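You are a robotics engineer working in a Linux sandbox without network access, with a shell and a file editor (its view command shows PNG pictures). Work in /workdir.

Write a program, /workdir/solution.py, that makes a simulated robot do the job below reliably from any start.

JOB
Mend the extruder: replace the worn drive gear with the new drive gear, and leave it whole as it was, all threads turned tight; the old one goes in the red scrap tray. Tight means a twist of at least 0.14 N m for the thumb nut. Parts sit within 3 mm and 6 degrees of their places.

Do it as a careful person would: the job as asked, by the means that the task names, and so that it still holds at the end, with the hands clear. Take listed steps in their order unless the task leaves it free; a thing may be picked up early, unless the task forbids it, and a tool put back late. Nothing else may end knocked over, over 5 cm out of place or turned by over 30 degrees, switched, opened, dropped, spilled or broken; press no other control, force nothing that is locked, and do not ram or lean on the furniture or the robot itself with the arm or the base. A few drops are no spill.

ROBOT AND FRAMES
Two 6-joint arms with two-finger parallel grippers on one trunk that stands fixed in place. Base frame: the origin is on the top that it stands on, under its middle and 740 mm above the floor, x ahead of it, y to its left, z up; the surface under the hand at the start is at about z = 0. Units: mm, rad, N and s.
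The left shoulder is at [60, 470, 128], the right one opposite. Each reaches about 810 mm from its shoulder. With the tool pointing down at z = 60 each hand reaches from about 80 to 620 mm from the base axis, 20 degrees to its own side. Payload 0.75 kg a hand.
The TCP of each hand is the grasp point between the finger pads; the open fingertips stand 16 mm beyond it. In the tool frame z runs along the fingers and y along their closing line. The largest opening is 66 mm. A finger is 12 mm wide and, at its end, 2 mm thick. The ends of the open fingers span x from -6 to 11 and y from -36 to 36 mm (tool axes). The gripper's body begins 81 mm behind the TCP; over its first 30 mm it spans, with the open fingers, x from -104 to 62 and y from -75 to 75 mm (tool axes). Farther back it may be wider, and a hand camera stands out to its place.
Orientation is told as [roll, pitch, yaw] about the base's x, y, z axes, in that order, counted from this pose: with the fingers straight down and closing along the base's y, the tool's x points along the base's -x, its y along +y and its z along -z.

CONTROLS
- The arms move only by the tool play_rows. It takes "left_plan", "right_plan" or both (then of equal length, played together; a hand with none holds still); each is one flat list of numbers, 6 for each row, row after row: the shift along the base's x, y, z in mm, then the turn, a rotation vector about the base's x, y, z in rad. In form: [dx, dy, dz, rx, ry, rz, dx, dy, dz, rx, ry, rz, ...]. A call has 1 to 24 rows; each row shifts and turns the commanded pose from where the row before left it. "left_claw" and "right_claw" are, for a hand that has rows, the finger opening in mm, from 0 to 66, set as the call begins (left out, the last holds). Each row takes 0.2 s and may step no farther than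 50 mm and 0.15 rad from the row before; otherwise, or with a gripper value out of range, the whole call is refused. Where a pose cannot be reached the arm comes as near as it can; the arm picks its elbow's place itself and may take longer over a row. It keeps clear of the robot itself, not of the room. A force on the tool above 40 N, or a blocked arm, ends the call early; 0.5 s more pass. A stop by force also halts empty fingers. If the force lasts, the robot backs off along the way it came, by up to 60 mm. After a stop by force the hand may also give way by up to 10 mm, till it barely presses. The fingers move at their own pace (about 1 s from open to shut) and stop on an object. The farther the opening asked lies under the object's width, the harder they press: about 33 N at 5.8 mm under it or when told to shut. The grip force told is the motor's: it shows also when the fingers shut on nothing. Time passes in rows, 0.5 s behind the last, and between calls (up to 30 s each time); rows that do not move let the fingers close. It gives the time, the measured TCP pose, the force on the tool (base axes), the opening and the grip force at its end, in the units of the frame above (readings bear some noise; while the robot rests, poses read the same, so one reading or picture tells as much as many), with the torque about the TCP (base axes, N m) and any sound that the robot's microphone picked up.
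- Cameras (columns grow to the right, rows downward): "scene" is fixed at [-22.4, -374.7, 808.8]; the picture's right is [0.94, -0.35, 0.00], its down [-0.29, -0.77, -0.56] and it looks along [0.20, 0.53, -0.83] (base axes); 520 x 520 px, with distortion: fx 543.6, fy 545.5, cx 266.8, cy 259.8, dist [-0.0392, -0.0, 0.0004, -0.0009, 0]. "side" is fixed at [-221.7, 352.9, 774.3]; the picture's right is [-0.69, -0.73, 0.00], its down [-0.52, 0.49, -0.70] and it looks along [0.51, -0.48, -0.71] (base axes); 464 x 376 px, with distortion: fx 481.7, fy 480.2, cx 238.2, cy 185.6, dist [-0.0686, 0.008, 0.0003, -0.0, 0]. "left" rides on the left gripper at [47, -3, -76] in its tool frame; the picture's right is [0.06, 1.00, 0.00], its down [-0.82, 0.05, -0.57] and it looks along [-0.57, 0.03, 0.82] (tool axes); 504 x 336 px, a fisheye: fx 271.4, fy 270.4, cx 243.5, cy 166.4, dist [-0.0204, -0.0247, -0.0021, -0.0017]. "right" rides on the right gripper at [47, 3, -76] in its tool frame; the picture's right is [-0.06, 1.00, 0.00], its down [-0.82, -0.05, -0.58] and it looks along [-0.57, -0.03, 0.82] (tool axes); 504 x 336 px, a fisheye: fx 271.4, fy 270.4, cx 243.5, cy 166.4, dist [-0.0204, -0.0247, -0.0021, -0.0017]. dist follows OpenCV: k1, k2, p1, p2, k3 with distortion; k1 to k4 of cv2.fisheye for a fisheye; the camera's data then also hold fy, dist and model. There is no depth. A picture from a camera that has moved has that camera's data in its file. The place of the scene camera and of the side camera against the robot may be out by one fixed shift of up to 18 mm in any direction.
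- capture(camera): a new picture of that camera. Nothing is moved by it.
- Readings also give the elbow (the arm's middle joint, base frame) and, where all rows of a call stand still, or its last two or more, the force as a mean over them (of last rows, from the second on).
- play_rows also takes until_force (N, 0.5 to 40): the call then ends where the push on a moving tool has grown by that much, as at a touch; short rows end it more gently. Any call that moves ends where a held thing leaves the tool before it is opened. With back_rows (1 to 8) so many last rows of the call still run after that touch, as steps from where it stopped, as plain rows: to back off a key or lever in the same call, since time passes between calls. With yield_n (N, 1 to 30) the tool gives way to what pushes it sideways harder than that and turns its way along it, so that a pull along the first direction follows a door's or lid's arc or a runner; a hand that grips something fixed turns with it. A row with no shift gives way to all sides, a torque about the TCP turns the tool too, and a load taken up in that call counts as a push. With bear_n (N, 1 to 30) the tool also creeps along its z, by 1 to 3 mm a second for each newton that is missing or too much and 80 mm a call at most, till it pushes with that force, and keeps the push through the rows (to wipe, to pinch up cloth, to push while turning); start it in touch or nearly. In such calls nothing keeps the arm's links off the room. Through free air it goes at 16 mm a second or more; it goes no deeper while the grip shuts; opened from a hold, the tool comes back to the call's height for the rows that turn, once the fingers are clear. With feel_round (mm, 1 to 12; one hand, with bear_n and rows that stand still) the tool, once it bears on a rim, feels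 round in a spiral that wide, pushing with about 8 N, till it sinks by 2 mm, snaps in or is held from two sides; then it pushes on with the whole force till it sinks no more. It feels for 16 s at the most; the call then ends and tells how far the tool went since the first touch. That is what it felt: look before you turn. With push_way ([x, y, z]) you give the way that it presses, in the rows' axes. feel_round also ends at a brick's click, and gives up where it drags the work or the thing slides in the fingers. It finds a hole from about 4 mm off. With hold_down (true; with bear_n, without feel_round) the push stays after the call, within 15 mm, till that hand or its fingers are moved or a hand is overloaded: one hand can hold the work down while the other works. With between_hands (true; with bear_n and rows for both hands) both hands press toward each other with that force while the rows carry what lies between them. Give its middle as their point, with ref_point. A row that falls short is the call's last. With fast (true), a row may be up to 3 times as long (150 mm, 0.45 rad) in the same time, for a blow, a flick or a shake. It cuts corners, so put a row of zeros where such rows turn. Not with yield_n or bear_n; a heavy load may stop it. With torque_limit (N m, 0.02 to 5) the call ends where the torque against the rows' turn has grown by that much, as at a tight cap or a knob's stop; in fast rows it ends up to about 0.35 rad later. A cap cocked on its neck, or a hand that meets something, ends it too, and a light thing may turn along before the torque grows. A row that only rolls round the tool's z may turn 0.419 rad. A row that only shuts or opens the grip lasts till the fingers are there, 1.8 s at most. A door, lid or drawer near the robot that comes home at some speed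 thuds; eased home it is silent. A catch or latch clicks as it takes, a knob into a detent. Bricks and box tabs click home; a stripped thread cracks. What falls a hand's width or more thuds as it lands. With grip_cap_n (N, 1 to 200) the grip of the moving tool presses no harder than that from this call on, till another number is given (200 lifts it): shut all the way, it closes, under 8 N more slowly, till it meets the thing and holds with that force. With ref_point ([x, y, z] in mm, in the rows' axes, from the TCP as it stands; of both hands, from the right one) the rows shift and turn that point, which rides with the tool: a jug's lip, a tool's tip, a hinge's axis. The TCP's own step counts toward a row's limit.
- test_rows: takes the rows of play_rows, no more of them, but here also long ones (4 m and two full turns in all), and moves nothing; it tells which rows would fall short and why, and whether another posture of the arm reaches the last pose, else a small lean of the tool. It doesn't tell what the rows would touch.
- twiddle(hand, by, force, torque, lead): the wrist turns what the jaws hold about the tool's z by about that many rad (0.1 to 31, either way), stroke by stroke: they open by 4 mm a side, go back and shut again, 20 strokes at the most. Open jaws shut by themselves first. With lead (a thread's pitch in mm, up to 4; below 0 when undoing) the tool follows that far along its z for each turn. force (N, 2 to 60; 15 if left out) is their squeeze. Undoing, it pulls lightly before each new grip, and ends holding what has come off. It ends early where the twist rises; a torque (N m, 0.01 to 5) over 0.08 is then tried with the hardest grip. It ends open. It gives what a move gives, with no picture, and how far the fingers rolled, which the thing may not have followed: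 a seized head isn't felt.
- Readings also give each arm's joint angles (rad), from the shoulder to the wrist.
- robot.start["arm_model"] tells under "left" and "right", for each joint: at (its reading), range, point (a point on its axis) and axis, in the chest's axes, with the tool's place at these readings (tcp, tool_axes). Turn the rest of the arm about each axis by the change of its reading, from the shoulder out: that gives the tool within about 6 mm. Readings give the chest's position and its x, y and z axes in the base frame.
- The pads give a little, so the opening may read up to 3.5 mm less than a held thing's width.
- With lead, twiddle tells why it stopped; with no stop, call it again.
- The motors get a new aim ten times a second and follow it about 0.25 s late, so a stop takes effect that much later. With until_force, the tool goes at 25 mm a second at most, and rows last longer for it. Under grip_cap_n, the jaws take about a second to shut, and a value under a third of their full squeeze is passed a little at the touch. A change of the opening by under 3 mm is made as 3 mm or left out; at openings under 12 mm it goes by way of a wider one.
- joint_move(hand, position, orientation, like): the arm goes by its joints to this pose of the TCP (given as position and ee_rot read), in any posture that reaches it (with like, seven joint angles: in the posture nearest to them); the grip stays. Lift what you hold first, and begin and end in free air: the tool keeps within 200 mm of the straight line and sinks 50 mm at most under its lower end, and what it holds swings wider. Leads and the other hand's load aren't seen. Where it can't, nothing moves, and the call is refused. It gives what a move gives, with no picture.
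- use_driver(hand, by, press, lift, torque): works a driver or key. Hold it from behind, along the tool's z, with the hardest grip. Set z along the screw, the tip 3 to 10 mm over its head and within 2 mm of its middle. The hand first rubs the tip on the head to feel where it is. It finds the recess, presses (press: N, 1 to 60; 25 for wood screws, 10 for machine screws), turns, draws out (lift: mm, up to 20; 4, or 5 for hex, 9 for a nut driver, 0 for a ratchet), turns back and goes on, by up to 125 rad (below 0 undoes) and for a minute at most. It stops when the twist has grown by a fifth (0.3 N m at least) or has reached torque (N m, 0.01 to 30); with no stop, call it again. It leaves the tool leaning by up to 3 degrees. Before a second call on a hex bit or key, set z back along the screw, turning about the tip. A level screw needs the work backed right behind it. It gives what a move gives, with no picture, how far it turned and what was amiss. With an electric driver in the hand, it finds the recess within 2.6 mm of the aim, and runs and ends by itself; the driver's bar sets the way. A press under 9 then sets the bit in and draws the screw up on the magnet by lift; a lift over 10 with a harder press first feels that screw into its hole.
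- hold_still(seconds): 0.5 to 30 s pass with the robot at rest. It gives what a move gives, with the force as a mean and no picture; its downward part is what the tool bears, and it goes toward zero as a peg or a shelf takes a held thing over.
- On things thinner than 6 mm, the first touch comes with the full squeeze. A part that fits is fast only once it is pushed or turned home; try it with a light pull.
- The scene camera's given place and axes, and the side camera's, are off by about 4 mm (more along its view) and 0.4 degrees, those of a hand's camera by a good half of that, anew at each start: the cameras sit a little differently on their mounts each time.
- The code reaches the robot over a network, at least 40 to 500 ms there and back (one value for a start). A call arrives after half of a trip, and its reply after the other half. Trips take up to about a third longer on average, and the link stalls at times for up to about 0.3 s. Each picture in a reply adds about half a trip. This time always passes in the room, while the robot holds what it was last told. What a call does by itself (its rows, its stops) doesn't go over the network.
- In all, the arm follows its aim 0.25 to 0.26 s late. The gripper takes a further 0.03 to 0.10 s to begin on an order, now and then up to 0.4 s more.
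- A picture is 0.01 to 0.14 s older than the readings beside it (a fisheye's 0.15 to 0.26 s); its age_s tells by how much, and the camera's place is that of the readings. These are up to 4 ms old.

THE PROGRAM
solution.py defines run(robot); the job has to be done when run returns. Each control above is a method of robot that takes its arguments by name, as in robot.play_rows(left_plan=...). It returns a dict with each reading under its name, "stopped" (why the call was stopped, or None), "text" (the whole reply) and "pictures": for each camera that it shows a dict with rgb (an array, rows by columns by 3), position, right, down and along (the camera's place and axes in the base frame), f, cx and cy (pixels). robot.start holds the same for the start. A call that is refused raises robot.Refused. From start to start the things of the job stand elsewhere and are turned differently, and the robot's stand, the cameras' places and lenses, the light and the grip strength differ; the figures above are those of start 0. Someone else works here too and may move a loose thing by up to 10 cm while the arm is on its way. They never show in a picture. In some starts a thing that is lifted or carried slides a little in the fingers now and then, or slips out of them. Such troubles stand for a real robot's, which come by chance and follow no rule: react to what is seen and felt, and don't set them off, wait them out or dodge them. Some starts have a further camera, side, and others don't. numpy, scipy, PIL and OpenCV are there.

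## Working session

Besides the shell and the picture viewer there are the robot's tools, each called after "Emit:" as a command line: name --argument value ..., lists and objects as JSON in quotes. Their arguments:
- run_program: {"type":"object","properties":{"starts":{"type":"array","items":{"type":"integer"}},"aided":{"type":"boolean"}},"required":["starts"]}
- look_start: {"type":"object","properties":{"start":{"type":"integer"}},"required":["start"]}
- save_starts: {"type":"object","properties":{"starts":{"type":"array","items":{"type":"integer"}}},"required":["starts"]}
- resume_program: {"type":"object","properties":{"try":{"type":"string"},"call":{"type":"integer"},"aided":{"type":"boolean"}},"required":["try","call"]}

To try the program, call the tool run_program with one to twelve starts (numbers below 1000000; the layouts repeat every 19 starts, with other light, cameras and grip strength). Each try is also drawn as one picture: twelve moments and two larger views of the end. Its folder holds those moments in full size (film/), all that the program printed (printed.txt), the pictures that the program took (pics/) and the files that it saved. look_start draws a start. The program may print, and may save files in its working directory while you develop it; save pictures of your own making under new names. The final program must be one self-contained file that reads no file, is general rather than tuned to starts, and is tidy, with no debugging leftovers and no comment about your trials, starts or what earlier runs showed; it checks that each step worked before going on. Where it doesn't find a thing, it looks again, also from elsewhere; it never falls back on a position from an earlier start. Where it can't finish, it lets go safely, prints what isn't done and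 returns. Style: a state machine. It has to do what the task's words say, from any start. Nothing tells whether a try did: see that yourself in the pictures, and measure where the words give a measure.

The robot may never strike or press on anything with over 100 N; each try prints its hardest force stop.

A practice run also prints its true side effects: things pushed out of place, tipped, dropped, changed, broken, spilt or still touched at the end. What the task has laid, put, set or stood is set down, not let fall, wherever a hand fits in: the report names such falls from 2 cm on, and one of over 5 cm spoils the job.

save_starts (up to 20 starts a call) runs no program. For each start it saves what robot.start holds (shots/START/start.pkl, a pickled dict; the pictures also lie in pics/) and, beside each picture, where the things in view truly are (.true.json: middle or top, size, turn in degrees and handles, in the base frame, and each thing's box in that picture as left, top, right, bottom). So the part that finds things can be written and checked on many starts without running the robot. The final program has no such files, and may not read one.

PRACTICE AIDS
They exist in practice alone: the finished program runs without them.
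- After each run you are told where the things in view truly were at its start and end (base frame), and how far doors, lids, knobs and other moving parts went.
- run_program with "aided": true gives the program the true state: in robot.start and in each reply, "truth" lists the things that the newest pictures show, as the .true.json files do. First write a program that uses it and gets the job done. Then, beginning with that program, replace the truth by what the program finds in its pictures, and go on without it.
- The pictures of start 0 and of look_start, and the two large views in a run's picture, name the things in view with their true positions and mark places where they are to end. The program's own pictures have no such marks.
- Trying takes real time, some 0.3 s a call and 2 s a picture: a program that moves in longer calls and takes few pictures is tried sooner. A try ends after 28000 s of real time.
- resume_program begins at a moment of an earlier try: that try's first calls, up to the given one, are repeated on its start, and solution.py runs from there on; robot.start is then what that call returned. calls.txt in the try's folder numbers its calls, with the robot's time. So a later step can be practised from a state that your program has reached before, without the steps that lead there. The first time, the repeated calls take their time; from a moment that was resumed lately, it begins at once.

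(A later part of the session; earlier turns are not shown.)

Emit:
run_program --starts '[0,5]' --aided true

```text
start 0: the program ran to its end; ended at 1612 s after 971 calls; force stops 0; side effects: none; picture: runs/013_start0/film.png
truly, at the start (base frame, mm): new drive gear middle [245.0, 106.0, 9.0], turned -60.0 degrees; heat sink middle [155.0, -20.0, 58.0], turned -90.0 degrees; spacer middle [175.0, -40.0, 69.0], turned -90.0 degrees; spacer middle [135.0, 0.0, 69.0], turned -90.0 degrees; cooling fan middle [155.0, -20.0, 80.0], turned -90.0 degrees; thumb nut middle [175.0, -40.0, 93.0], turned -90.0 degrees; thumb nut middle [135.0, 0.0, 93.0], turned -90.0 degrees; red scrap tray top [246.0, -87.0, 4.0], turned -38.0 degrees; extruder leaflet middle [452.0, 64.0, 133.0], turned -84.0 degrees; scrap tray middle [246.0, -87.0, 14.0], turned -38.0 degrees; oil can middle [550.0, -320.0, 93.0], turned -70.0 degrees
truly, at the end (base frame, mm): new drive gear middle [155.0, -20.0, 40.0], turned -62.0 degrees; heat sink middle [156.0, -20.0, 58.0], turned -90.0 degrees; spacer middle [175.0, -40.0, 69.0], turned -89.0 degrees; spacer middle [135.0, 1.0, 69.0], turned -90.0 degrees; cooling fan middle [156.0, -19.0, 80.0], turned -90.0 degrees; thumb nut middle [175.0, -40.0, 93.0], turned -117.0 degrees; thumb nut middle [135.0, 0.0, 93.0], turned -113.0 degrees; worn drive gear middle [245.0, -86.0, 13.0], turned -155.0 degrees; red scrap tray top [246.0, -87.0, 4.0], turned -38.0 degrees; scrap tray middle [246.0, -87.0, 14.0], turned -38.0 degrees; extruder leaflet middle [452.0, 64.0, 133.0], turned -84.0 degrees; oil can middle [550.0, -320.0, 93.0], turned -70.0 degrees
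T@569 fit: the spacer does not sit in its place
The new gear is fitted, the extruder is whole and tight, and the worn gear lies in the tray.

start 5: the program ran to its end; ended at 1248 s after 837 calls; force stops 0; side effects: none; picture: runs/013_start5/film.png
truly, at the start (base frame, mm): new drive gear middle [279.0, 162.0, 9.0], turned 2.0 degrees; heat sink middle [205.0, 30.0, 58.0], turned -90.0 degrees; spacer middle [225.0, 10.0, 69.0], turned -90.0 degrees; spacer middle [185.0, 50.0, 69.0], turned -90.0 degrees; cooling fan middle [205.0, 30.0, 80.0], turned -90.0 degrees; thumb nut middle [225.0, 10.0, 93.0], turned -90.0 degrees; thumb nut middle [185.0, 50.0, 93.0], turned -90.0 degrees; red scrap tray top [284.0, -148.0, 4.0], turned -78.0 degrees; scrap tray middle [284.0, -148.0, 14.0], turned -78.0 degrees; extruder leaflet middle [481.0, 114.0, 133.0], turned -89.0 degrees; oil can middle [600.0, -270.0, 93.0], turned -70.0 degrees
truly, at the end (base frame, mm): new drive gear middle [205.0, 30.0, 40.0], turned 6.0 degrees; heat sink middle [206.0, 30.0, 58.0], turned -90.0 degrees; spacer middle [226.0, 9.0, 70.0], turned -90.0 degrees; spacer middle [185.0, 51.0, 70.0], turned -66.0 degrees; cooling fan middle [205.0, 30.0, 81.0], turned -91.0 degrees; thumb nut middle [225.0, 10.0, 95.0], turned 128.0 degrees; thumb nut middle [187.0, 262.0, 7.0], turned 156.0 degrees; worn drive gear middle [285.0, -146.0, 13.0], turned -173.0 degrees; red scrap tray top [285.0, -147.0, 4.0], turned -78.0 degrees; scrap tray middle [285.0, -147.0, 14.0], turned -78.0 degrees; extruder leaflet middle [481.0, 114.0, 133.0], turned -89.0 degrees; oil can middle [600.0, -270.0, 93.0], turned -70.0 degrees
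T@58 unscrew: the extruder cannot be made out
T@619 fit: the spacer does not sit in its place
T@701 screw_on: the extruder cannot be made out
T@711 screw_on: the extruder cannot be made out
T@721 screw_on: the extruder cannot be made out
T@731 screw_on: the extruder cannot be made out
T@741 screw_on: the extruder cannot be made out
T@751 screw_on: the extruder cannot be made out
T@771 screw_on: the extruder cannot be made out
T@781 screw_on: the extruder cannot be made out
T@791 screw_on: the extruder cannot be made out
T@809 screw_on: the extruder cannot be made out
T@827 screw_on: the extruder cannot be made out
T@837 screw_on: the extruder cannot be made out
Not done: fit the thumb nut, fit the thumb nut. Last trouble: the extruder cannot be made out.
```

```bash
cd /workdir; wc -l runs/013_start*/log.txt; grep -n "STATE\|TROUBLE\|STOPPED\|TEXT" runs/013_start0/log.txt | cut -c1-150 | tail -32; echo; grep "roll" runs/013_start0/log.txt | grep torque | cut -c1-170
```

```text
  1086 runs/013_start0/log.txt
   972 runs/013_start5/log.txt
  2058 total
289:[280 463] STATE set_down ('fan', 'held')
304:[292 483] STATE lift_off ('spacer', 'fitted')
324:[310 512] STATE set_down ('spacer', 'held')
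339:[322 532] STATE lift_off ('spacer', 'fitted')
362:[342 562] STATE set_down ('spacer', 'held')
378:[355 584] STATE lift_off ('heat sink', 'fitted')
405:[380 621] STATE set_down ('heat sink', 'held')
422:[394 644] STATE lift_off ('worn gear', 'fitted')
439:[409 671] STATE scrap ('worn gear', 'held')
454:[423 694] STATE pick_up ('new gear', 'loose')
469:[436 723] STATE set_down ('new gear', 'held')
486:[450 748] STATE pick_up ('new gear', 'loose')
500:[463 776] STATE fit ('new gear', 'held')
532:[487 814] STATE pick_up ('heat sink', 'loose')
545:[499 837] STATE fit ('heat sink', 'held')
584:[532 886] STATE pick_up ('spacer', 'loose')
598:[544 908] STATE fit ('spacer', 'held')
631:[569 945] TROUBLE fit Trouble the spacer does not sit in its place
632:[569 945] STATE recover ('spacer', 'fitted')
637:[573 951] STATE pick_up ('spacer', 'loose')
653:[587 975] STATE fit ('spacer', 'held')
727:[646 1063] STATE pick_up ('fan', 'loose')
740:[657 1085] STATE fit ('fan', 'held')
771:[682 1121] STATE pick_up ('thumb nut', 'loose')
786:[695 1144] STATE fit ('thumb nut', 'held')
867:[761 1243] STATE screw_on ('thumb nut', 'fitted')
935:[829 1371] STOPPED stopped in row 3 (right hand): the torque grew by the amount asked; the commanded pose is now the measured one
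940:[833 1377] STATE pick_up ('thumb nut', 'loose')
953:[845 1400] STATE fit ('thumb nut', 'held')
982:[867 1437] STATE screw_on ('thumb nut', 'fitted')
1077:[962 1591] STOPPED stopped in row 11 (right hand): the torque grew by the amount asked; the commanded pose is now the measured one
1082:[966 1597] STATE finish ('thumb nut', 'fitted')

[765 1252]   roll 5.48 got 5.47 {'pace': 0.3, 'torque_limit': 0.15} at [174.1 -40.3 108.3] F [-0.2 -2.5  6.7] M [0.11 0.05 0.05] op 19.4
[773 1268]   roll 5.50 got 5.50 {'pace': 0.3, 'torque_limit': 0.15} at [174.5 -39.1 105.7] F [-1.1 -2.4  3.6] M [0.05 0.22 0.04] op 19.4
[781 1283]   roll 5.49 got 5.49 {'pace': 0.3, 'torque_limit': 0.15} at [174.2 -38.5 105.9] F [ 0.  -3.   3.8] M [0.05 0.08 0.07] op 19.4
[790 1301]   roll 5.49 got 5.49 {'pace': 0.3, 'torque_limit': 0.15} at [174.2 -38.4 104.1] F [-1.4 -2.4  5.1] M [0.11 0.03 0.04] op 19.4
[800 1320]   roll 5.50 got 5.48 {'pace': 0.3, 'torque_limit': 0.15} at [174.4 -40.8 103.2] F [-0.4  0.5  3.4] M [ 0.01 -0.14  0.02] op 19.4
[809 1338]   roll 5.49 got 5.48 {'pace': 0.3, 'torque_limit': 0.15} at [174.2 -39.4 104.9] F [-0.6 -0.5  2.2] M [0.04 0.17 0.05] op 19.4
[819 1356]   roll 5.50 got 5.48 {'pace': 0.3, 'torque_limit': 0.15} at [174.  -38.3 103.9] F [-1.9 -0.3  4.4] M [0.24 0.01 0.16] op 19.4
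[829 1371]   roll 5.51 got 0.20 {'pace': 0.3, 'torque_limit': 0.15} at [176.4 -39.8 106. ] F [-1.5  1.7 -0.8] M [-0.15 -0.06 -0.18] op 19.4
[871 1444]   roll 3.50 got 3.50 {'pace': 0.3, 'torque_limit': 0.15} at [134.2  -0.7 107.5] F [-0.5  0.6  3.3] M [0.12 0.03 0.06] op 20.6
[881 1460]   roll 3.50 got 3.49 {'pace': 0.3, 'torque_limit': 0.15} at [134.9  -3.7 107.6] F [ -1.8 -10.9   6.6] M [0.04 0.08 0.06] op 20.6
[889 1473]   roll 3.51 got 3.49 {'pace': 0.3, 'torque_limit': 0.15} at [133.9  -0.7 104.6] F [-0.2 -2.1  4.3] M [0.1  0.   0.09] op 19.5
[897 1486]   roll 3.51 got 3.50 {'pace': 0.3, 'torque_limit': 0.15} at [134.3  -1.2 106.9] F [ 0.1 -3.4  5.1] M [0.04 0.08 0.04] op 20.8
[907 1502]   roll 3.50 got 3.49 {'pace': 0.3, 'torque_limit': 0.15} at [134.5  -2.3 107.3] F [-1.2 -9.1  9.8] M [0.11 0.1  0.07] op 19.5
[916 1518]   roll 3.51 got 3.50 {'pace': 0.3, 'torque_limit': 0.15} at [134.2  -1.3 106.1] F [ 0.  -1.4  4.8] M [ 0.11 -0.2   0.01] op 20.8
[926 1534]   roll 3.50 got 3.49 {'pace': 0.3, 'torque_limit': 0.15} at [134.3  -1.8 103.9] F [ 0.1 -2.9  2.2] M [0.16 0.05 0.04] op 19.4
[933 1545]   roll 3.50 got 3.49 {'pace': 0.3, 'torque_limit': 0.15} at [134.   -0.5 104.6] F [ 0.  -2.6  6.3] M [-0.07  0.12  0.04] op 20.8
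[943 1560]   roll 3.50 got 3.49 {'pace': 0.3, 'torque_limit': 0.15} at [134.5  -2.9 104.7] F [-1.3 -6.7  8.1] M [0.06 0.04 0.05] op 19.5
[953 1576]   roll 3.50 got 3.50 {'pace': 0.3, 'torque_limit': 0.15} at [133.9  -0.9 104.9] F [-0.2 -3.   6.9] M [0.04 0.07 0.03] op 20.8
[962 1591]   roll 3.49 got 2.93 {'pace': 0.3, 'torque_limit': 0.15} at [134.5  -1.  104.5] F [0.2 0.8 0.7] M [-0.11 -0.12 -0.2 ] op 19.4
```

```bash
cd /workdir; awk -F'[][ ]' '$2>=50 && $2<=60 || $2>=603 && $2<=620 || $2>=672 && $2<=702' runs/013_start5/log.txt | cut -c1-150
```

```text
[50 64]   grip 0 -> 20.5 32.8 F [-0.4  2.1 -0.5]
[51 68]   roll -5.49 got -5.48 {} at [184.2  45.5 108.6] F [-0.6  1.7 -0.6] M [ 0.07 -0.06 -0.06] op 20.2
[52 69]   move l feel [184.2  45.5 111.6] miss [ 0.   0.   3.  -0.   0.  -0.1] F [  0.1   0.  -12.6] op 20.2
[53 70]   move l feel [184.2  45.5 114.6] miss [ 0.   0.1  6.  -0.1  0.   0. ] F [ -0.1  -1.8 -16.7] op 20.2
[54 71]   move l unscrew [184.2  45.5 108.6] miss [ 0.1  0.  -0.  -0.1  0.   0. ] F [ 0.1 -1.9  0.1] op 20.2
[55 72]   move l relax [184.1  45.5 108.6] miss [-0.   0.1 -0.   0.   0.   0. ] F [ 0.8  1.6 -0.8] op 20.2
[56 73]   grip 36.1 -> 36.2 0.0 F [-0.4  2.4 -0.6]
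[57 76]   roll 5.49 got 5.48 {} at [184.3  44.4 109.2] F [ 0.7 -0.2 -0.1] M [ 0.03 -0.01 -0.03] op 36.2
[58 76]   fit 9 frame ag 0.43 n 345 moved [ 1.6 -1.8 -2.1  0.4  0.   0.3]
[58 76]   fit 10 frame ag 0.43 n 344 moved [ 1.6 -1.8 -2.1  0.4  0.   0.3]
[58 76] TROUBLE unscrew Trouble the extruder cannot be made out
[58 76] STATE recover ('thumb nut', 'fitted')
[59 78]   move l relax [185.3  44.1 109.2] miss [ 0.8  0.3 -0.1  0.1 -0.1  0.2] F [ 0.  -0.7 -0.2] op 36.2
[60 78]   grip 30.1 -> 30.2 0.1 F [ 0.2 -1.  -0.2]
[603 868]   move l feel [186.3  43.8 110. ] miss [ 0.4 -0.1 -0.2 -0.   0.1  0.1] F [-1.3 -1.   1.6] op 10.3
[604 869]   move l feel [186.3  43.8 108.1] miss [ 0.5  0.1 -1.   0.   0.1  0.2] F [-1.3  0.   1.7] op 10.3
[605 870]   move l feel [186.3  43.8 106.2] miss [ 0.5 -0.2  0.2 -0.2 -0.2 -0. ] F [-0.4  1.2  0.4] op 10.3
[606 871]   move l feel [186.3  43.8 104.4] miss [ 0.3  0.1 -1.1 -0.2 -0.2 -0.1] F [-0.3  1.  -0.7] op 10.3
[607 872]   move l feel [186.3  43.8 102.5] miss [ 0.2  0.3 -2.9 -0.2 -0.2 -0.1] F [-0.4 -1.4  0.7] op 10.3
[608 873]   move l feel [186.3  43.8  99.6] miss [ 0.5  0.3 -1.  -0.2 -0.1  0.2] F [-0.8 -0.4  2.3] op 10.3
[609 874]   move l feel [186.3  43.8  96.7] miss [ 0.3  0.3 -0.3 -0.1 -0.1  0.2] F [ 0.2 -1.1  1.1] op 10.3
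[610 875]   move l feel [186.3  43.8  93.8] miss [ 0.4 -0.  -2.1 -0.2  0.   0.2] F [ 0.5 -2.3  0.9] op 10.3
[611 876]   move l feel [186.3  43.8  90.9] miss [ 0.5  0.5 -1.6  0.1 -0.   0.3] F [ 1.1 -1.3  1.8] op 10.3
[612 877]   move l feel [186.3  43.8  88. ] miss [ 0.6  0.7 -1.3  0.1 -0.1  0.2] F [-1.1 -1.1  2.6] op 10.3
[613 878]   move l feel [186.3  43.8  85.1] miss [ 0.7  0.6 -1.1 -0.2 -0.   0.2] F [-0.8  0.3  1.3] op 10.3
[614 879]   move l feel [186.3  43.8  82.2] miss [ 0.8 -0.  -1.3 -0.   0.   0.2] F [-0.4 -0.7  6.8] op 10.3
[615 880]   move l feel [186.3  43.8  79.3] miss [ 0.7  0.3 -4.2  0.   0.1  0.1] F [-1.   0.8 10.3] op 10.3
[616 881]   move l relax [185.6  43.5  83.5] miss [ 0.2 -0.5 -0.  -0.1 -0.  -0. ] F [ 0.5 -0.1 -1.4] op 10.3
[617 882]   grip 27 -> 27.3 0.1 F [-0.2  1.2 -1.1]
[618 884]   move l fit [184.5  44.8 113.3] miss [ 0.6 -1.2  1.3 -0.4 -0.2  0. ] F [ 0.6  0.9 -2.3] op 27.3
[619 884]   fit 116 frame ag 0.71 n 891 moved [ 0.3  0.6 -0.6 -0.1 -0.  -0.3]
[619 884]   fit 117 spacer ag 0.35 n 65 moved [-0.3 -0.4  0.1 -0.   0.1  0.1]
[619 884] TROUBLE fit Trouble the spacer does not sit in its place
[619 884] STATE recover ('spacer', 'fitted')
[620 886]   move l relax [184.   47.  111.3] miss [ 0.8 -1.4 -0.5 -0.4 -0.1  0. ] F [ 0.4 -0.3 -0.3] op 27.3
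[672 953]   fit 130 nut ag 0.91 n 112 moved [ 4.9  0.3  0.9 -0.  -0.1  0.1]
[673 956]   move l pick_up [261.4 223.3  59.4] miss [-2.7  0.2  1.   0.1 -0.  -0.1] F [-0.1 -0.8  1.5] op 35.9
[674 956]   fit 131 nut ag 0.91 n 113 moved [-0.6 -0.5  0.4  0.  -0.  -0.1]
[675 959]   move l pick_up [260.8 223.4  30.8] miss [-0.8  0.2 -0.1  0.1  0.2 -0.1] F [ 0.9 -0.5  1.8] op 35.9
[676 959]   fit 132 nut ag 0.87 n 112 moved [-0.6  1.   0.8  0.1  0.   0. ]
[677 960]   move l settle [260.2 222.1  27.7] miss [ 0.6 -0.8  0.7 -0.3 -0.2 -0. ] F [-0.1  1.6  0.7] op 35.9
[678 962]   move l pick_up [260.2 222.1  18.7] miss [-0.1  0.4  0.1  0.   0.1 -0. ] F [ 0.5 -0.4  1.1] op 35.9
[679 963]   grip 0 -> 20.8 33.7 F [ 1.2 -1.2  5.2]
[680 966]   move l pick_up [259.5 220.9  42.9] miss [ 1.1 -0.1  0.8  0.1 -0.2  0.1] F [-0.1  0.2 -2.4] op 20.8
[681 966]   fit 133 nut ag 0.70 n 80 moved [-0.1  1.1  0.6  0.2  0.   0. ]
[681 966]   fit 134 nut ag 0.86 n 79 moved [-0.1  1.1  1.1  2.3  0.1  0.1]
[681 966]   hold thumb nut [-0.3  0.  11.6] lean 2.5
[681 966] STATE fit ('thumb nut', 'held')
[682 971]   move l travel [226.3   6.8 129.7] miss [ 2.8 -1.1 -0.8  0.  -0.2  0.2] F [ 0.3 -0.9  1.9] op 20.8
[683 971]   fit 135 nut ag 0.89 n 80 moved [ 0.1  0.   0.1 -0.  -0.  -0. ]
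[683 971]   hold thumb nut [-0.4  0.1 11.7] lean 2.5
[683 971]   fit 136 frame ag 0.83 n 435 moved [-0.1 -1.7  1.2  0.2 -0.1  0.2]
[684 973]   move l fit [226.2   7.  117.7] miss [ 1.4  0.1  1.9 -0.  -0.2  0.1] F [ 0.8 -1.2  1.4] op 20.8
[685 973]   fit 137 nut ag 0.84 n 80 moved [ 0. -0.  0.  0.  0.  0.]
[685 973]   hold thumb nut [-0.3  0.1 11.7] lean 2.5
[685 973]   fit 138 frame ag 0.81 n 394 moved [-0.4 -0.8  0.1  0.1 -0.   0.1]
[686 974]   move l settle [226.2   7.  116.7] miss [ 0.1 -0.9  1.3 -0.2  0.1 -0.1] F [-2.   3.5 -0.9] op 20.8
[687 976]   move l settle [226.2   7.  116.7] miss [-0.3  0.2 -0.4 -0.1  0.2  0.1] F [-1.1  0.8 -0.9] op 20.8
[688 977]   move l feel [226.2   7.  115.3] miss [ 0.7  0.1  1.4 -0.1 -0.   0.1] F [ 0.7 -2.7  0.1] op 20.8
[689 978]   move l feel [226.2   7.  113.4] miss [-0.1  0.3 -0.4  0.1 -0.   0.3] F [ 1.2 -3.7  0.7] op 20.8
[690 979]   move l feel [226.2   7.  111.5] miss [-0.  -0.  -0.6  0.1 -0.   0.2] F [ 0.7 -2.7  0.2] op 20.8
[691 980]   move l feel [226.2   7.  109.6] miss [ 1.1  0.5 -0.4  0.3 -0.1 -0. ] F [ 0.  -0.5  0.7] op 20.8
[692 982]   move l feel [226.2   7.  107.7] miss [ 0.6  0.5 -1.6  0.1 -0.2  0. ] F [-2.7  3.3  5.1] op 20.8
[693 982]   move l feel [226.2   7.  105.7] miss [ 0.6  0.6 -3.5  0.1 -0.2  0. ] F [-1.4  2.2  9.4] op 20.8
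[693 982] STATE screw_on ('thumb nut', 'fitted')
[694 983]   move l relax [225.6   6.4 109.3] miss [-0.1  0.   0.   0.  -0.   0. ] F [-0.4 -0.1 -3. ] op 20.8
[695 986]   roll -3.07 got -3.05 {} at [225.4   5.7 109.8] F [ 0.  -0.9  0.5] M [ 0.03  0.02 -0.02] op 20.8
[696 986]   move l screw_on [225.4   5.7 107.8] miss [ 0.  -0.  -2.  -0.   0.  -0.1] F [0.5 0.7 6. ] op 20.8
[697 991]   roll 5.49 got 5.48 {'pace': 0.3, 'torque_limit': 0.15} at [225.9   5.4 107.9] F [0.3 0.6 2.4] M [-0.01  0.08  0.08] op 21.1
[698 991]   move l relax [225.9   5.4 107.9] miss [-0.   0.   0.1  0.   0.   0.2] F [-0.4  0.9 -1.4] op 21.1
[699 992]   grip 36.1 -> 35.9 0.1 F [-0.5 -0.4 -0.1]
[700 996]   roll -5.50 got -5.49 {} at [225.6   4.8 108.3] F [-0.4  0.3 -0.9] M [-0.01 -0.04 -0.02] op 35.9
[701 996]   fit 139 frame ag 0.30 n 954 moved [-0.7 -1.4 -0.6  0.2  0.1 -0.5]
[701 996]   fit 140 frame ag 0.34 n 952 moved [ 0.8 -1.  -1.4  0.2  0.1 -0.2]
[701 996] TROUBLE screw_on Trouble the extruder cannot be made out
[701 996] STATE recover ('thumb nut', 'fitted')
[702 997]   move l relax [225.8   4.7 108.6] miss [ 0.2 -0.1  0.2 -0.1 -0.1 -0.1] F [ 0.7  1.  -0.9] op 35.9
```

```bash
cd /workdir; ls; wc -l src/*.py dev/*.py; cat dev/build.sh; cat src/p00_head.py src/p10_view.py
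```

```text
dev
pics
runs
shots
solution.py
src
start0
    72 src/p00_head.py
   419 src/p10_view.py
    78 src/p20_things.py
   306 src/p30_arm.py
   225 src/p40_bench.py
   620 src/p50_job.py
    44 dev/cam.py
    42 dev/exp2.py
    29 dev/exp_base.py
    45 dev/fitfinger.py
    37 dev/fitmodel.py
    30 dev/joint.py
    24 dev/kin.py
    32 dev/lib.py
    22 dev/mont.py
    11 dev/show.py
    82 dev/z_dev.py
  2118 total
#!/bin/bash
# build.sh [dev|final] [extra file]
cd /workdir
if [ "$1" = final ]; then cat src/p[0-9]*.py > solution.py; else cat src/p[0-9]*.py $2 dev/z_dev.py > solution.py; fi
NOLOG=1 python3 -c "import solution" && wc -l solution.py
import numpy as np
import cv2
from scipy import ndimage
from scipy.spatial import ConvexHull
from scipy.spatial.transform import Rotation

DEG = np.pi / 180
UP = np.array([0.0, 0.0, 1.0])
TOOL_DOWN = np.diag([-1.0, 1.0, -1.0])


# ---------------------------------------------------------------- poses

def turn(vector):
    return Rotation.from_rotvec(np.asarray(vector, float)).as_matrix()


def turn_of(matrix):
    return Rotation.from_matrix(matrix).as_rotvec()


def pose(position=(0, 0, 0), rotation=None):
    T = np.eye(4)
    T[:3, 3] = position
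    if rotation is not None:
        T[:3, :3] = rotation
    return T


def inverse(T):
    return pose(-T[:3, :3].T @ T[:3, 3], T[:3, :3].T)


def place(T, points):
    return np.asarray(points, float) @ T[:3, :3].T + T[:3, 3]


def nearest_rotation(matrix):
    u, _, v = np.linalg.svd(matrix)
    return u @ v


def unit(v):
    v = np.asarray(v, float)
    return v / (np.linalg.norm(v, axis=-1, keepdims=True) + 1e-12)


def yaw_turn(angle):
    return turn([0, 0, angle])


def down(position, yaw):
    """A tool pose with the fingers straight down."""
    return pose(position, yaw_turn(yaw) @ TOOL_DOWN)


def raised(T, height):
    return pose((0, 0, height)) @ T


def wrap(angle, period=2 * np.pi):
    return (angle + period / 2) % period - period / 2


def difference(A, B):
    """The shift and the turn, in the parent's axes, that take pose B to pose A."""
    return np.r_[A[:3, 3] - B[:3, 3], turn_of(A[:3, :3] @ B[:3, :3].T)]


def moved(T, step):
    return pose(T[:3, 3] + step[:3], turn(step[3:]) @ T[:3, :3])


# ---------------------------------------------------------------- pictures

def ramp(value, low, high):
    return np.clip((value - low) / (high - low), 0, 1)


class View:
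    """One picture with its lens; `told` is the camera's pose as the robot gives it."""

    def __init__(self, picture):
        self.rgb = np.asarray(picture["rgb"], np.float32)
        self.height, self.width = self.rgb.shape[:2]
        self.focal = np.array([picture["f"], picture.get("fy", picture["f"])], float)
        self.centre = np.array([picture["cx"], picture["cy"]], float)
        self.dist = np.asarray(picture.get("dist", np.zeros(5)), float)
        self.fisheye = picture.get("model") == "fisheye"
        axes = np.c_[picture["right"], picture["down"], picture["along"]]
        self.told = pose(picture["position"], nearest_rotation(axes))
        self.smooth = cv2.GaussianBlur(self.rgb, (0, 0), 0.6)
        rows, columns = np.mgrid[:self.height, :self.width]
        self.hidden = self.fisheye & (np.hypot(columns - self.centre[0], rows - self.centre[1]) > 0.98 * self.focal[0])
        self.masked = np.zeros((self.height, self.width), np.float32)
        self.colours = self.colour_maps()

    def project(self, X):
        X = np.atleast_2d(X)
        k = self.dist
        if self.fisheye:
            r = np.hypot(X[:, 0], X[:, 1]) + 1e-12
            angle = np.minimum(np.arctan2(r, X[:, 2]), 1.3)
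            a2 = angle * angle
            flat = X[:, :2] * (angle * (1 + a2 * (k[0] + a2 * (k[1] + a2 * (k[2] + a2 * k[3])))) / r)[:, None]
        else:
            x, y = (X[:, :2] / np.maximum(X[:, 2:], 1e-6)).T
            r2 = np.minimum(x * x + y * y, 1.5)
            s = 1 + r2 * (k[0] + r2 * (k[1] + r2 * k[4]))
            flat = np.c_[x * s + 2 * k[2] * x * y + k[3] * (r2 + 2 * x * x),
                         y * s + k[2] * (r2 + 2 * y * y) + 2 * k[3] * x * y]
        return flat * self.focal + self.centre

    def rays(self, pixels):
        flat = (np.atleast_2d(np.asarray(pixels, float)) - self.centre) / self.focal
        k = self.dist
        if self.fisheye:
            r = np.linalg.norm(flat, axis=1) + 1e-12
            angle = r.copy()
            for _ in range(8):
                a2 = np.minimum(angle * angle, 1.7)
                angle = r / (1 + a2 * (k[0] + a2 * (k[1] + a2 * (k[2] + a2 * k[3]))))
            return np.c_[flat * (np.sin(angle) / r)[:, None], np.cos(angle)]
        plain = cv2.undistortPoints(flat[:, None], np.eye(3), k)[:, 0]
        return unit(np.c_[plain, np.ones(len(plain))])

    def sample(self, image, pixels):
        """Bilinear samples of an image at an (n, m, 2) array of pixels."""
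        at = np.asarray(pixels, np.float32)
        return cv2.remap(image, at[..., 0], at[..., 1], cv2.INTER_LINEAR, borderMode=cv2.BORDER_REPLICATE)

    def shows(self, pixels, margin=3):
        u, v = np.round(pixels).astype(int).T
        inside = (u >= margin) & (v >= margin) & (u < self.width - margin) & (v < self.height - margin)
        return inside & ~self.hidden[np.clip(v, 0, self.height - 1), np.clip(u, 0, self.width - 1)]

    def colour_maps(self):
        """How much each pixel looks like each material, from 0 to 1."""
        log = np.log(self.smooth + 10)
        red, green, blue = log[..., 0], log[..., 1], log[..., 2]
        light = np.log(self.smooth.max(axis=2) + 10)
        mat = (blue - red > -0.08) & (blue - red < 0.55) & (light > np.percentile(light, 35))
        self.mat = np.median(log[mat] if mat.sum() > 500 else log.reshape(-1, 3), axis=0)
        rg, bg = red - green, blue - green
        bright = light - self.mat.max()
        return {
            "blue": ramp(blue - red - (self.mat[2] - self.mat[0]), 0.2, 0.55) * ramp(bg, 0.15, 0.3),
            "red": ramp(rg, 0.3, 0.6) * ramp(bg, -0.45, -0.25),
            "orange": ramp(rg, 0.1, 0.25) * ramp(-bg, 0.15, 0.35),
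            "gold": ramp(-bg, 0.15, 0.45) * ramp(-rg, -0.55, -0.35),
            "teal": ramp(-rg, 0.3, 0.55) * ramp(-bg, -0.25, -0.1),
            "black": 1.5 * ramp(-bright, -0.2, 1.2),
            "hole": -bright,
            "white": 1.2 * ramp(bright, -0.4, 0.6) * ramp(-np.abs(red - blue), -0.5, -0.3),
        }

    def mask(self, points, margin):
        """Keeps the convex outline of these points, in the camera's frame, out of top views."""
        outline = cv2.convexHull(self.project(points).astype(np.int32))
        cv2.fillConvexPoly(self.masked, outline, 1.0)
        cv2.polylines(self.masked, [outline], True, 1.0, 2 * margin + 1)

    def bare(self):
        """1 where the picture shows the plain mat, else 0."""
        log = np.log(cv2.GaussianBlur(self.rgb, (0, 0), 1.0) + 10) - self.mat
        light = log.mean(axis=2)
        tint = np.linalg.norm(log - light[..., None], axis=2)
        edge = np.hypot(*[np.abs(cv2.Sobel(log, -1, i, 1 - i)).max(axis=2) for i in (0, 1)]) / 8
        return ((light > -0.7) & (light < 0.45) & (tint < 0.12) & (edge < 0.025)).astype(np.float32)


class TopView:
    """A picture laid flat on a level plane over the bench."""

    CELL = 2.0
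    GRID = np.stack(np.meshgrid(np.arange(-80, 560, CELL), np.arange(-460, 460, CELL), indexing="ij"), axis=-1)

    def __init__(self, view, camera, height):
        points = np.dstack([self.GRID, np.full(self.GRID.shape[:2], height)]).reshape(-1, 3)
        local = place(inverse(camera), points)
        pixels = view.project(local)
        inside = (view.shows(pixels) & (unit(local)[:, 2] > 0.5)).reshape(self.GRID.shape[:2])
        self.view, self.pixels = view, pixels.reshape(self.GRID.shape)
        self.steepness = ((camera[2, 3] - height) / np.linalg.norm(local, axis=1)).reshape(inside.shape)
        self.seen = inside & (self.steepness > 0.42) & (view.sample(view.masked, self.pixels) == 0)

    def of(self, image):
        return self.view.sample(image, self.pixels) * self.seen

    @classmethod
    def cells(cls, points):
        index = np.round((np.asarray(points)[..., :2] - cls.GRID[0, 0]) / cls.CELL).astype(int)
        return tuple(np.moveaxis(np.clip(index, 0, np.array(cls.GRID.shape[:2]) - 1), -1, 0))

    @classmethod
    def round(cls, point, radius):
        return np.linalg.norm(cls.GRID - point[:2], axis=2) < radius

    @classmethod
    def mean(cls, image, radius, inner=-1):
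        """The mean over a disc, or a ring, round each cell."""
        span = np.arange(-np.ceil(radius / cls.CELL), np.ceil(radius / cls.CELL) + 1) * cls.CELL
        distance = np.hypot(*np.meshgrid(span, span))
        kernel = ((distance <= radius) & (distance > inner)).astype(np.float32)
        return cv2.filter2D(image.astype(np.float32), -1, kernel / kernel.sum())

    @classmethod
    def peaks(cls, image, least, count):
        image = cv2.GaussianBlur(image.astype(np.float32), (0, 0), 1.0)
        found = np.argwhere((image == ndimage.maximum_filter(image, 9)) & (image > least))
        return [cls.GRID[i, j] for i, j in sorted(found, key=lambda cell: -image[cell[0], cell[1]])[:count]]


# ---------------------------------------------------------------- shapes

class Shape:
    """A rigid thing made of boxes (material, x0, x1, y0, y1, z0, z1), upright rods
    (material, x, y, radius, z0, z1) and round marks on level faces (material, x, y, radius, z).
    Solids of the material "cover" only hide what lies behind them."""

    def __init__(self, boxes=(), rods=(), marks=(), spacing=1.2):
        self.boxes, self.rods, self.marks, self.spacing = list(boxes), list(rods), list(marks), spacing
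        self.materials = [solid[0] for solid in self.boxes + self.rods + self.marks]
        self.box_array = np.array([b[1:] for b in self.boxes], float).reshape(-1, 3, 2)
        self.rod_array = np.array([r[1:] for r in self.rods], float).reshape(-1, 5)
        self.fixed_edges = None

    def __add__(self, other):
        return Shape(self.boxes + other.boxes, self.rods + other.rods, self.marks + other.marks, self.spacing)

    def shifted(self, x, y, z):
        return Shape([(m, a + x, b + x, c + y, d + y, e + z, f + z) for m, a, b, c, d, e, f in self.boxes],
                     [(m, a + x, b + y, r, e + z, f + z) for m, a, b, r, e, f in self.rods],
                     [(m, a + x, b + y, r, e + z) for m, a, b, r, e in self.marks], self.spacing)

    def line(self, a, b):
        a, b = np.asarray(a, float), np.asarray(b, float)
        count = max(1, int(np.linalg.norm(b - a) / self.spacing))
        points = a + (b - a) * ((np.arange(count) + 0.5) / count)[:, None]
        return np.c_[points, np.tile(unit(b - a), (count, 1))]

    def circle(self, x, y, radius, z):
        angle = np.linspace(0, 2 * np.pi, max(16, int(2 * np.pi * radius / self.spacing)), endpoint=False)
        c, s, one = np.cos(angle), np.sin(angle), np.ones_like(angle)
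        return np.c_[x + radius * c, y + radius * s, z * one, -s, c, 0 * one]

    def edges(self, eye):
        """Points and tangents, as rows of six, along every edge and outline seen from `eye`."""
        if self.fixed_edges is None:
            found = [self.circle(*mark[1:]) for mark in self.marks]
            for box, limits in zip(self.boxes, self.box_array):
                for axis in range(3 if box[0] != "cover" else 0):
                    for i in (0, 1):
                        for j in (0, 1):
                            ends = np.zeros((2, 3))
                            ends[:, axis] = limits[axis]
                            ends[:, (axis + 1) % 3] = limits[(axis + 1) % 3, i]
                            ends[:, (axis + 2) % 3] = limits[(axis + 2) % 3, j]
                            found.append(self.line(*ends))
            for material, x, y, radius, low, high in self.rods:
                if material != "cover":
                    found += [self.circle(x, y, radius, low), self.circle(x, y, radius, high)]
            self.fixed_edges = found
        found = list(self.fixed_edges)
        for material, x, y, radius, low, high in self.rods:
            distance = np.hypot(eye[0] - x, eye[1] - y)
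            if material != "cover" and distance > radius * 1.2:
                for sign in (-1, 1):
                    angle = np.arctan2(eye[1] - y, eye[0] - x) + sign * np.arccos(radius / distance)
                    u, v = x + radius * np.cos(angle), y + radius * np.sin(angle)
                    found.append(self.line((u, v, low), (u, v, high)))
        return np.vstack(found)

    def distance(self, points):
        """How far the nearest of the points lies outside the shape; below 0 if inside."""
        gaps = [np.abs(points[:, None] - self.box_array.mean(axis=2)) - np.ptp(self.box_array, axis=2) / 2]
        for _, x, y, radius, low, high in self.rods:
            across = np.hypot(points[:, 0] - x, points[:, 1] - y) - radius
            along = np.abs(points[:, 2] - (low + high) / 2) - (high - low) / 2
            gaps.append(np.c_[across, along, np.minimum(across, 0)][:, None])
        gaps = np.concatenate(gaps, axis=1)
        return (np.linalg.norm(np.maximum(gaps, 0), axis=2) + np.minimum(gaps.max(axis=2), 0)).min()

    def cast(self, eye, rays):
        """For each ray: the distance to the first hit, the solid (-1 for none) and its face."""
        count = len(rays)
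        safe = np.where(np.abs(rays) < 1e-9, 1e-9, rays)
        reach, faces = [np.full((count, 1), 1e8)], [np.zeros((count, 1), int)]
        if self.boxes:
            t = (self.box_array[None] - eye[None, None, :, None]) / safe[:, None, :, None]
            enter, leave = np.minimum(t[..., 0], t[..., 1]), np.maximum(t[..., 0], t[..., 1]).min(axis=2)
            first = enter.max(axis=2)
            reach.append(np.where((first < leave) & (first > 0), first, 1e9))
            faces.append(enter.argmax(axis=2))
        if self.rods:
            x, y, radius, low, high = self.rod_array.T
            dx, dy = eye[0] - x, eye[1] - y
            a = safe[:, :1] ** 2 + safe[:, 1:2] ** 2
            b = safe[:, :1] * dx + safe[:, 1:2] * dy
            root = b * b - a * (dx * dx + dy * dy - radius ** 2)
            half = np.sqrt(np.maximum(root, 0))
            t0, t1 = (low - eye[2]) / safe[:, 2:], (high - eye[2]) / safe[:, 2:]
            wall, cap = (-b - half) / a, np.minimum(t0, t1)
            first, leave = np.maximum(wall, cap), np.minimum((-b + half) / a, np.maximum(t0, t1))
            reach.append(np.where((root > 0) & (first < leave) & (first > 0), first, 1e9))
            faces.append(np.where(cap > wall, 2, 3))
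        reach, faces = np.hstack(reach), np.hstack(faces)
        column, rows = reach.argmin(axis=1), np.arange(count)
        distance, face, solid = reach[rows, column], faces[rows, column], column - 1
        hit = eye + rays * distance[:, None]
        for i, (_, x, y, radius, z) in enumerate(self.marks):
            on = (np.abs(hit[:, 2] - z) < 0.05) & (np.hypot(hit[:, 0] - x, hit[:, 1] - y) < radius)
            solid[on] = len(self.boxes) + len(self.rods) + i
        return distance, solid, face


class Hull:
    """A convex body that hides what lies behind it."""

    def __init__(self, corners):
        self.planes = ConvexHull(corners).equations

    def cast(self, eye, rays):
        slope = rays @ self.planes[:, :3].T
        t = -(self.planes[:, :3] @ eye + self.planes[:, 3]) / np.where(np.abs(slope) < 1e-9, 1e-9, slope)
        enter, leave = np.where(slope < 0, t, 0).max(axis=1), np.where(slope >= 0, t, 1e9).min(axis=1)
        return (np.where(enter < leave, enter, 1e9),)


class Outline:
    """The edges of a shape that a camera should see, with the materials on their two sides."""

    def __init__(self, view, shape, seen, covers=()):
        back = inverse(seen)
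        eye = back[:3, 3]
        edges = shape.edges(eye)
        pixels, normals = pixel_normals(view, seen, edges)
        keep = view.shows(pixels) & (place(seen, edges[:, :3])[:, 2] > 10)
        edges, pixels, normals = edges[keep], pixels[keep], normals[keep]
        own = np.linalg.norm(edges[:, :3] - eye, axis=1)
        keep = shape.cast(eye, unit(edges[:, :3] - eye))[0] > own - 0.4
        edges, pixels, normals, own = edges[keep], pixels[keep], normals[keep], own[keep]
        names = np.array(shape.materials + ["ground"])
        sides, keep = [], np.ones(len(edges), bool)
        for offset in (-0.4, 0.4, -2.4, 2.4):
            rays = view.rays(pixels + offset * normals)
            distance, solid, face = shape.cast(eye, rays @ back[:3, :3].T)
            sides.append((names[solid], face, distance))
            for cover, where in covers:
                local = inverse(where)
                wide = view.rays(pixels + 1.5 * offset * normals) @ local[:3, :3].T
                keep &= cover.cast(local[:3, 3], wide)[0] > own + 1

        def alike(a, b):
            return (a[0] == b[0]) & (a[1] == b[1])

        keep &= ~alike(sides[0], sides[1])
        for material, _, distance in sides:
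            keep &= ~((material == "cover") & (distance < own + 3))
        self.edges = edges[keep]
        self.before, self.after = sides[0][0][keep], sides[1][0][keep]
        clear = (alike(sides[0], sides[2]) & alike(sides[1], sides[3]))[keep]
        self.weights = np.where(clear, 1.0, 0.3) * np.where(self.before == self.after, 0.5, 1.0)


def pixel_normals(view, seen, edges):
    pixels = view.project(place(seen, edges[:, :3]))
    along = unit(view.project(place(seen, edges[:, :3] + 0.05 * edges[:, 3:])) - pixels)
    return pixels, np.c_[-along[:, 1], along[:, 0]]


def edge_strength(view, outline, pixels, normals, offsets):
    """How well the picture shows the expected edge at each offset along each normal."""
    at = pixels[:, None] + normals[:, None] * offsets[None, :, None]
    across, along = normals[:, None], np.c_[normals[:, 1], -normals[:, 0]][:, None]
    step = sum(view.sample(view.smooth, at + 0.7 * across + k * along)
               - view.sample(view.smooth, at - 0.7 * across + k * along) for k in (-1, 0, 1)) / 3
    size = np.linalg.norm(step, axis=2)
    level = np.linalg.norm(view.sample(view.smooth, at), axis=2)
    agreement, known = np.full_like(size, -1), np.zeros(len(pixels), bool)
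    for material, colour in view.colours.items():
        sign = (outline.after == material).astype(float) - (outline.before == material)
        rows = sign != 0
        if rows.any():
            change = (view.sample(colour, at[rows] + 2 * across[rows])
                      - view.sample(colour, at[rows] - 2 * across[rows]))
            agreement[rows] = np.maximum(agreement[rows], sign[rows, None] * change)
            known |= rows
    fitting = np.where(known[:, None], 0.1 + 0.9 * ramp(agreement, -0.1, 0.4), 0.6)
    return size, fitting * size / (size + 5 + 0.04 * level)


def match_edges(view, outline, pixels, normals, radius):
    """The offset along each normal to the most likely edge, and the trust in it from 0 to 1."""
    offsets = np.arange(-np.ceil(radius) - 1, np.ceil(radius) + 1.01, 0.5)
    size, strength = edge_strength(view, outline, pixels, normals, offsets)
    left, middle, right = size[:, :-2], size[:, 1:-1], size[:, 2:]
    score = np.where((middle >= left) & (middle > right), strength[:, 1:-1], 0)
    best = (score * np.exp(-0.5 * (offsets[1:-1] / (0.7 * radius)) ** 2)).argmax(axis=1)
    rows = np.arange(len(pixels))
    a, b, c = left[rows, best], middle[rows, best], right[rows, best]
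    finer = np.clip(0.5 * (a - c) / np.minimum(a - 2 * b + c, -1e-6), -0.5, 0.5)
    return offsets[1:-1][best] + 0.5 * finer, score[rows, best]


def pose_slopes(view, seen, points, pixels, normals, pivot):
    """The change of each edge's offset with a shift of the shape and with a turn about the pivot."""
    X = place(seen, points)
    gradient = np.stack([((view.project(X + 0.01 * e) - pixels) * normals).sum(axis=1) / 0.01
                         for e in np.eye(3)], axis=1)
    return np.c_[gradient, np.cross(X - pivot, gradient)]


class Fit:
    """A shape's pose in a camera's frame, how well it is known, and the share of edges that agree."""

    def __init__(self, seen, information, agreement, count):
        self.seen, self.information, self.agreement, self.count = seen, information, agreement, count


def doubt(shift, tilt, axes):
    """Information matrix for deviations (mm, degrees) that are given along the columns of `axes`."""
    sigma = np.r_[np.broadcast_to(shift, 3), np.broadcast_to(tilt, 3) * DEG]
    both = np.kron(np.eye(2), axes)
    return both @ np.diag(sigma ** -2.0) @ both.T


def refine(view, outline, start, expected, prior, radii, pivot=(0, 0, 0)):
    """Pulls an outline onto the picture's edges, held back by the prior round the expected pose."""
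    shift = pose(pivot)
    current, expected = start @ shift, expected @ shift
    information, trust, offset = prior, np.zeros(1), np.zeros(1)
    count = len(outline.edges)
    for radius in radii if count >= 8 else ():
        seen = current @ inverse(shift)
        pixels, normals = pixel_normals(view, seen, outline.edges)
        offset, trust = match_edges(view, outline, pixels, normals, radius)
        slopes = pose_slopes(view, seen, outline.edges[:, :3], pixels, normals, current[:3, 3])
        step = np.zeros(6)
        for scale in (0.6 * radius, 0.35 * radius, 0.25 * radius):
            scale = max(scale, 0.5)
            weight = outline.weights * trust / (1 + ((offset - slopes @ step) / scale) ** 2) ** 2 / (2 * scale) ** 2
            information = slopes.T @ (slopes * weight[:, None])
            step = np.linalg.solve(information + prior,
                                   slopes.T @ (weight * offset) + prior @ difference(expected, current))
        current, offset = moved(current, step), offset - slopes @ step
    agreement = np.average(ramp(trust, 0.1, 0.5) * (np.abs(offset) < 1.0), weights=outline.weights) if count >= 8 else 0.0
    return Fit(current @ inverse(shift), information, agreement, count)


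def best_shifts(view, outline, seen, reach, count):
    """The shifts in the picture, up to `reach` pixels, at which the outline lies best on edges."""
    pixels, normals = pixel_normals(view, seen, outline.edges)
    span = np.arange(-reach, reach + 0.01, 1.0)
    grid = np.stack(np.meshgrid(span, span), axis=-1)
    total = np.zeros(grid.shape[:2])
    stride = max(1, len(pixels) // 250)
    images = dict(view.colours, any=view.smooth)
    for i in range(0, len(pixels), stride):
        at = grid + pixels[i]
        score, known = 0, False
        for sign, material in ((-1, outline.before[i]), (1, outline.after[i])):
            if material in images and outline.before[i] != outline.after[i]:
                score = score + sign * (view.sample(images[material], at + 1.5 * normals[i])
                                        - view.sample(images[material], at - 1.5 * normals[i]))
                known = True
        size = np.linalg.norm(view.sample(view.smooth, at + normals[i]) - view.sample(view.smooth, at - normals[i]), axis=2)
        total += outline.weights[i] * (0.5 * size / (size + 20) + (np.clip(score, -0.3, 0.7) if known else 0))
    total = cv2.GaussianBlur(total, (0, 0), 1.0)
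    peaks = np.argwhere(total == ndimage.maximum_filter(total, 5))
    peaks = sorted(peaks, key=lambda p: -total[p[0], p[1]])[:count]
    return [grid[r, c] for r, c in peaks]


def fit_shape(view, shape, expected, prior, reach=0, covers=(), pivot=(0, 0, 0), tries=2):
    """Finds a shape near its expected pose in the camera's frame, searching `reach` pixels round."""
    starts = [expected]
    outline = Outline(view, shape, expected, covers)
    if reach and len(outline.edges) >= 8:
        middle = place(expected, pivot)
        pixel = view.project(middle)
        starts = [pose(view.rays(pixel + shift)[0] * np.linalg.norm(middle) - middle) @ expected
                  for shift in best_shifts(view, outline, expected, reach, tries)]
    fits = []
    for start in starts:
        rough = refine(view, Outline(view, shape, start, covers) if reach else outline,
                       start, expected, prior, (6, 5, 4, 3) if reach > 8 else (4, 3), pivot)
        fits.append(refine(view, Outline(view, shape, rough.seen, covers),
                           rough.seen, expected, prior, (3, 2, 2), pivot))
    return max(fits, key=lambda fit: fit.agreement)
```

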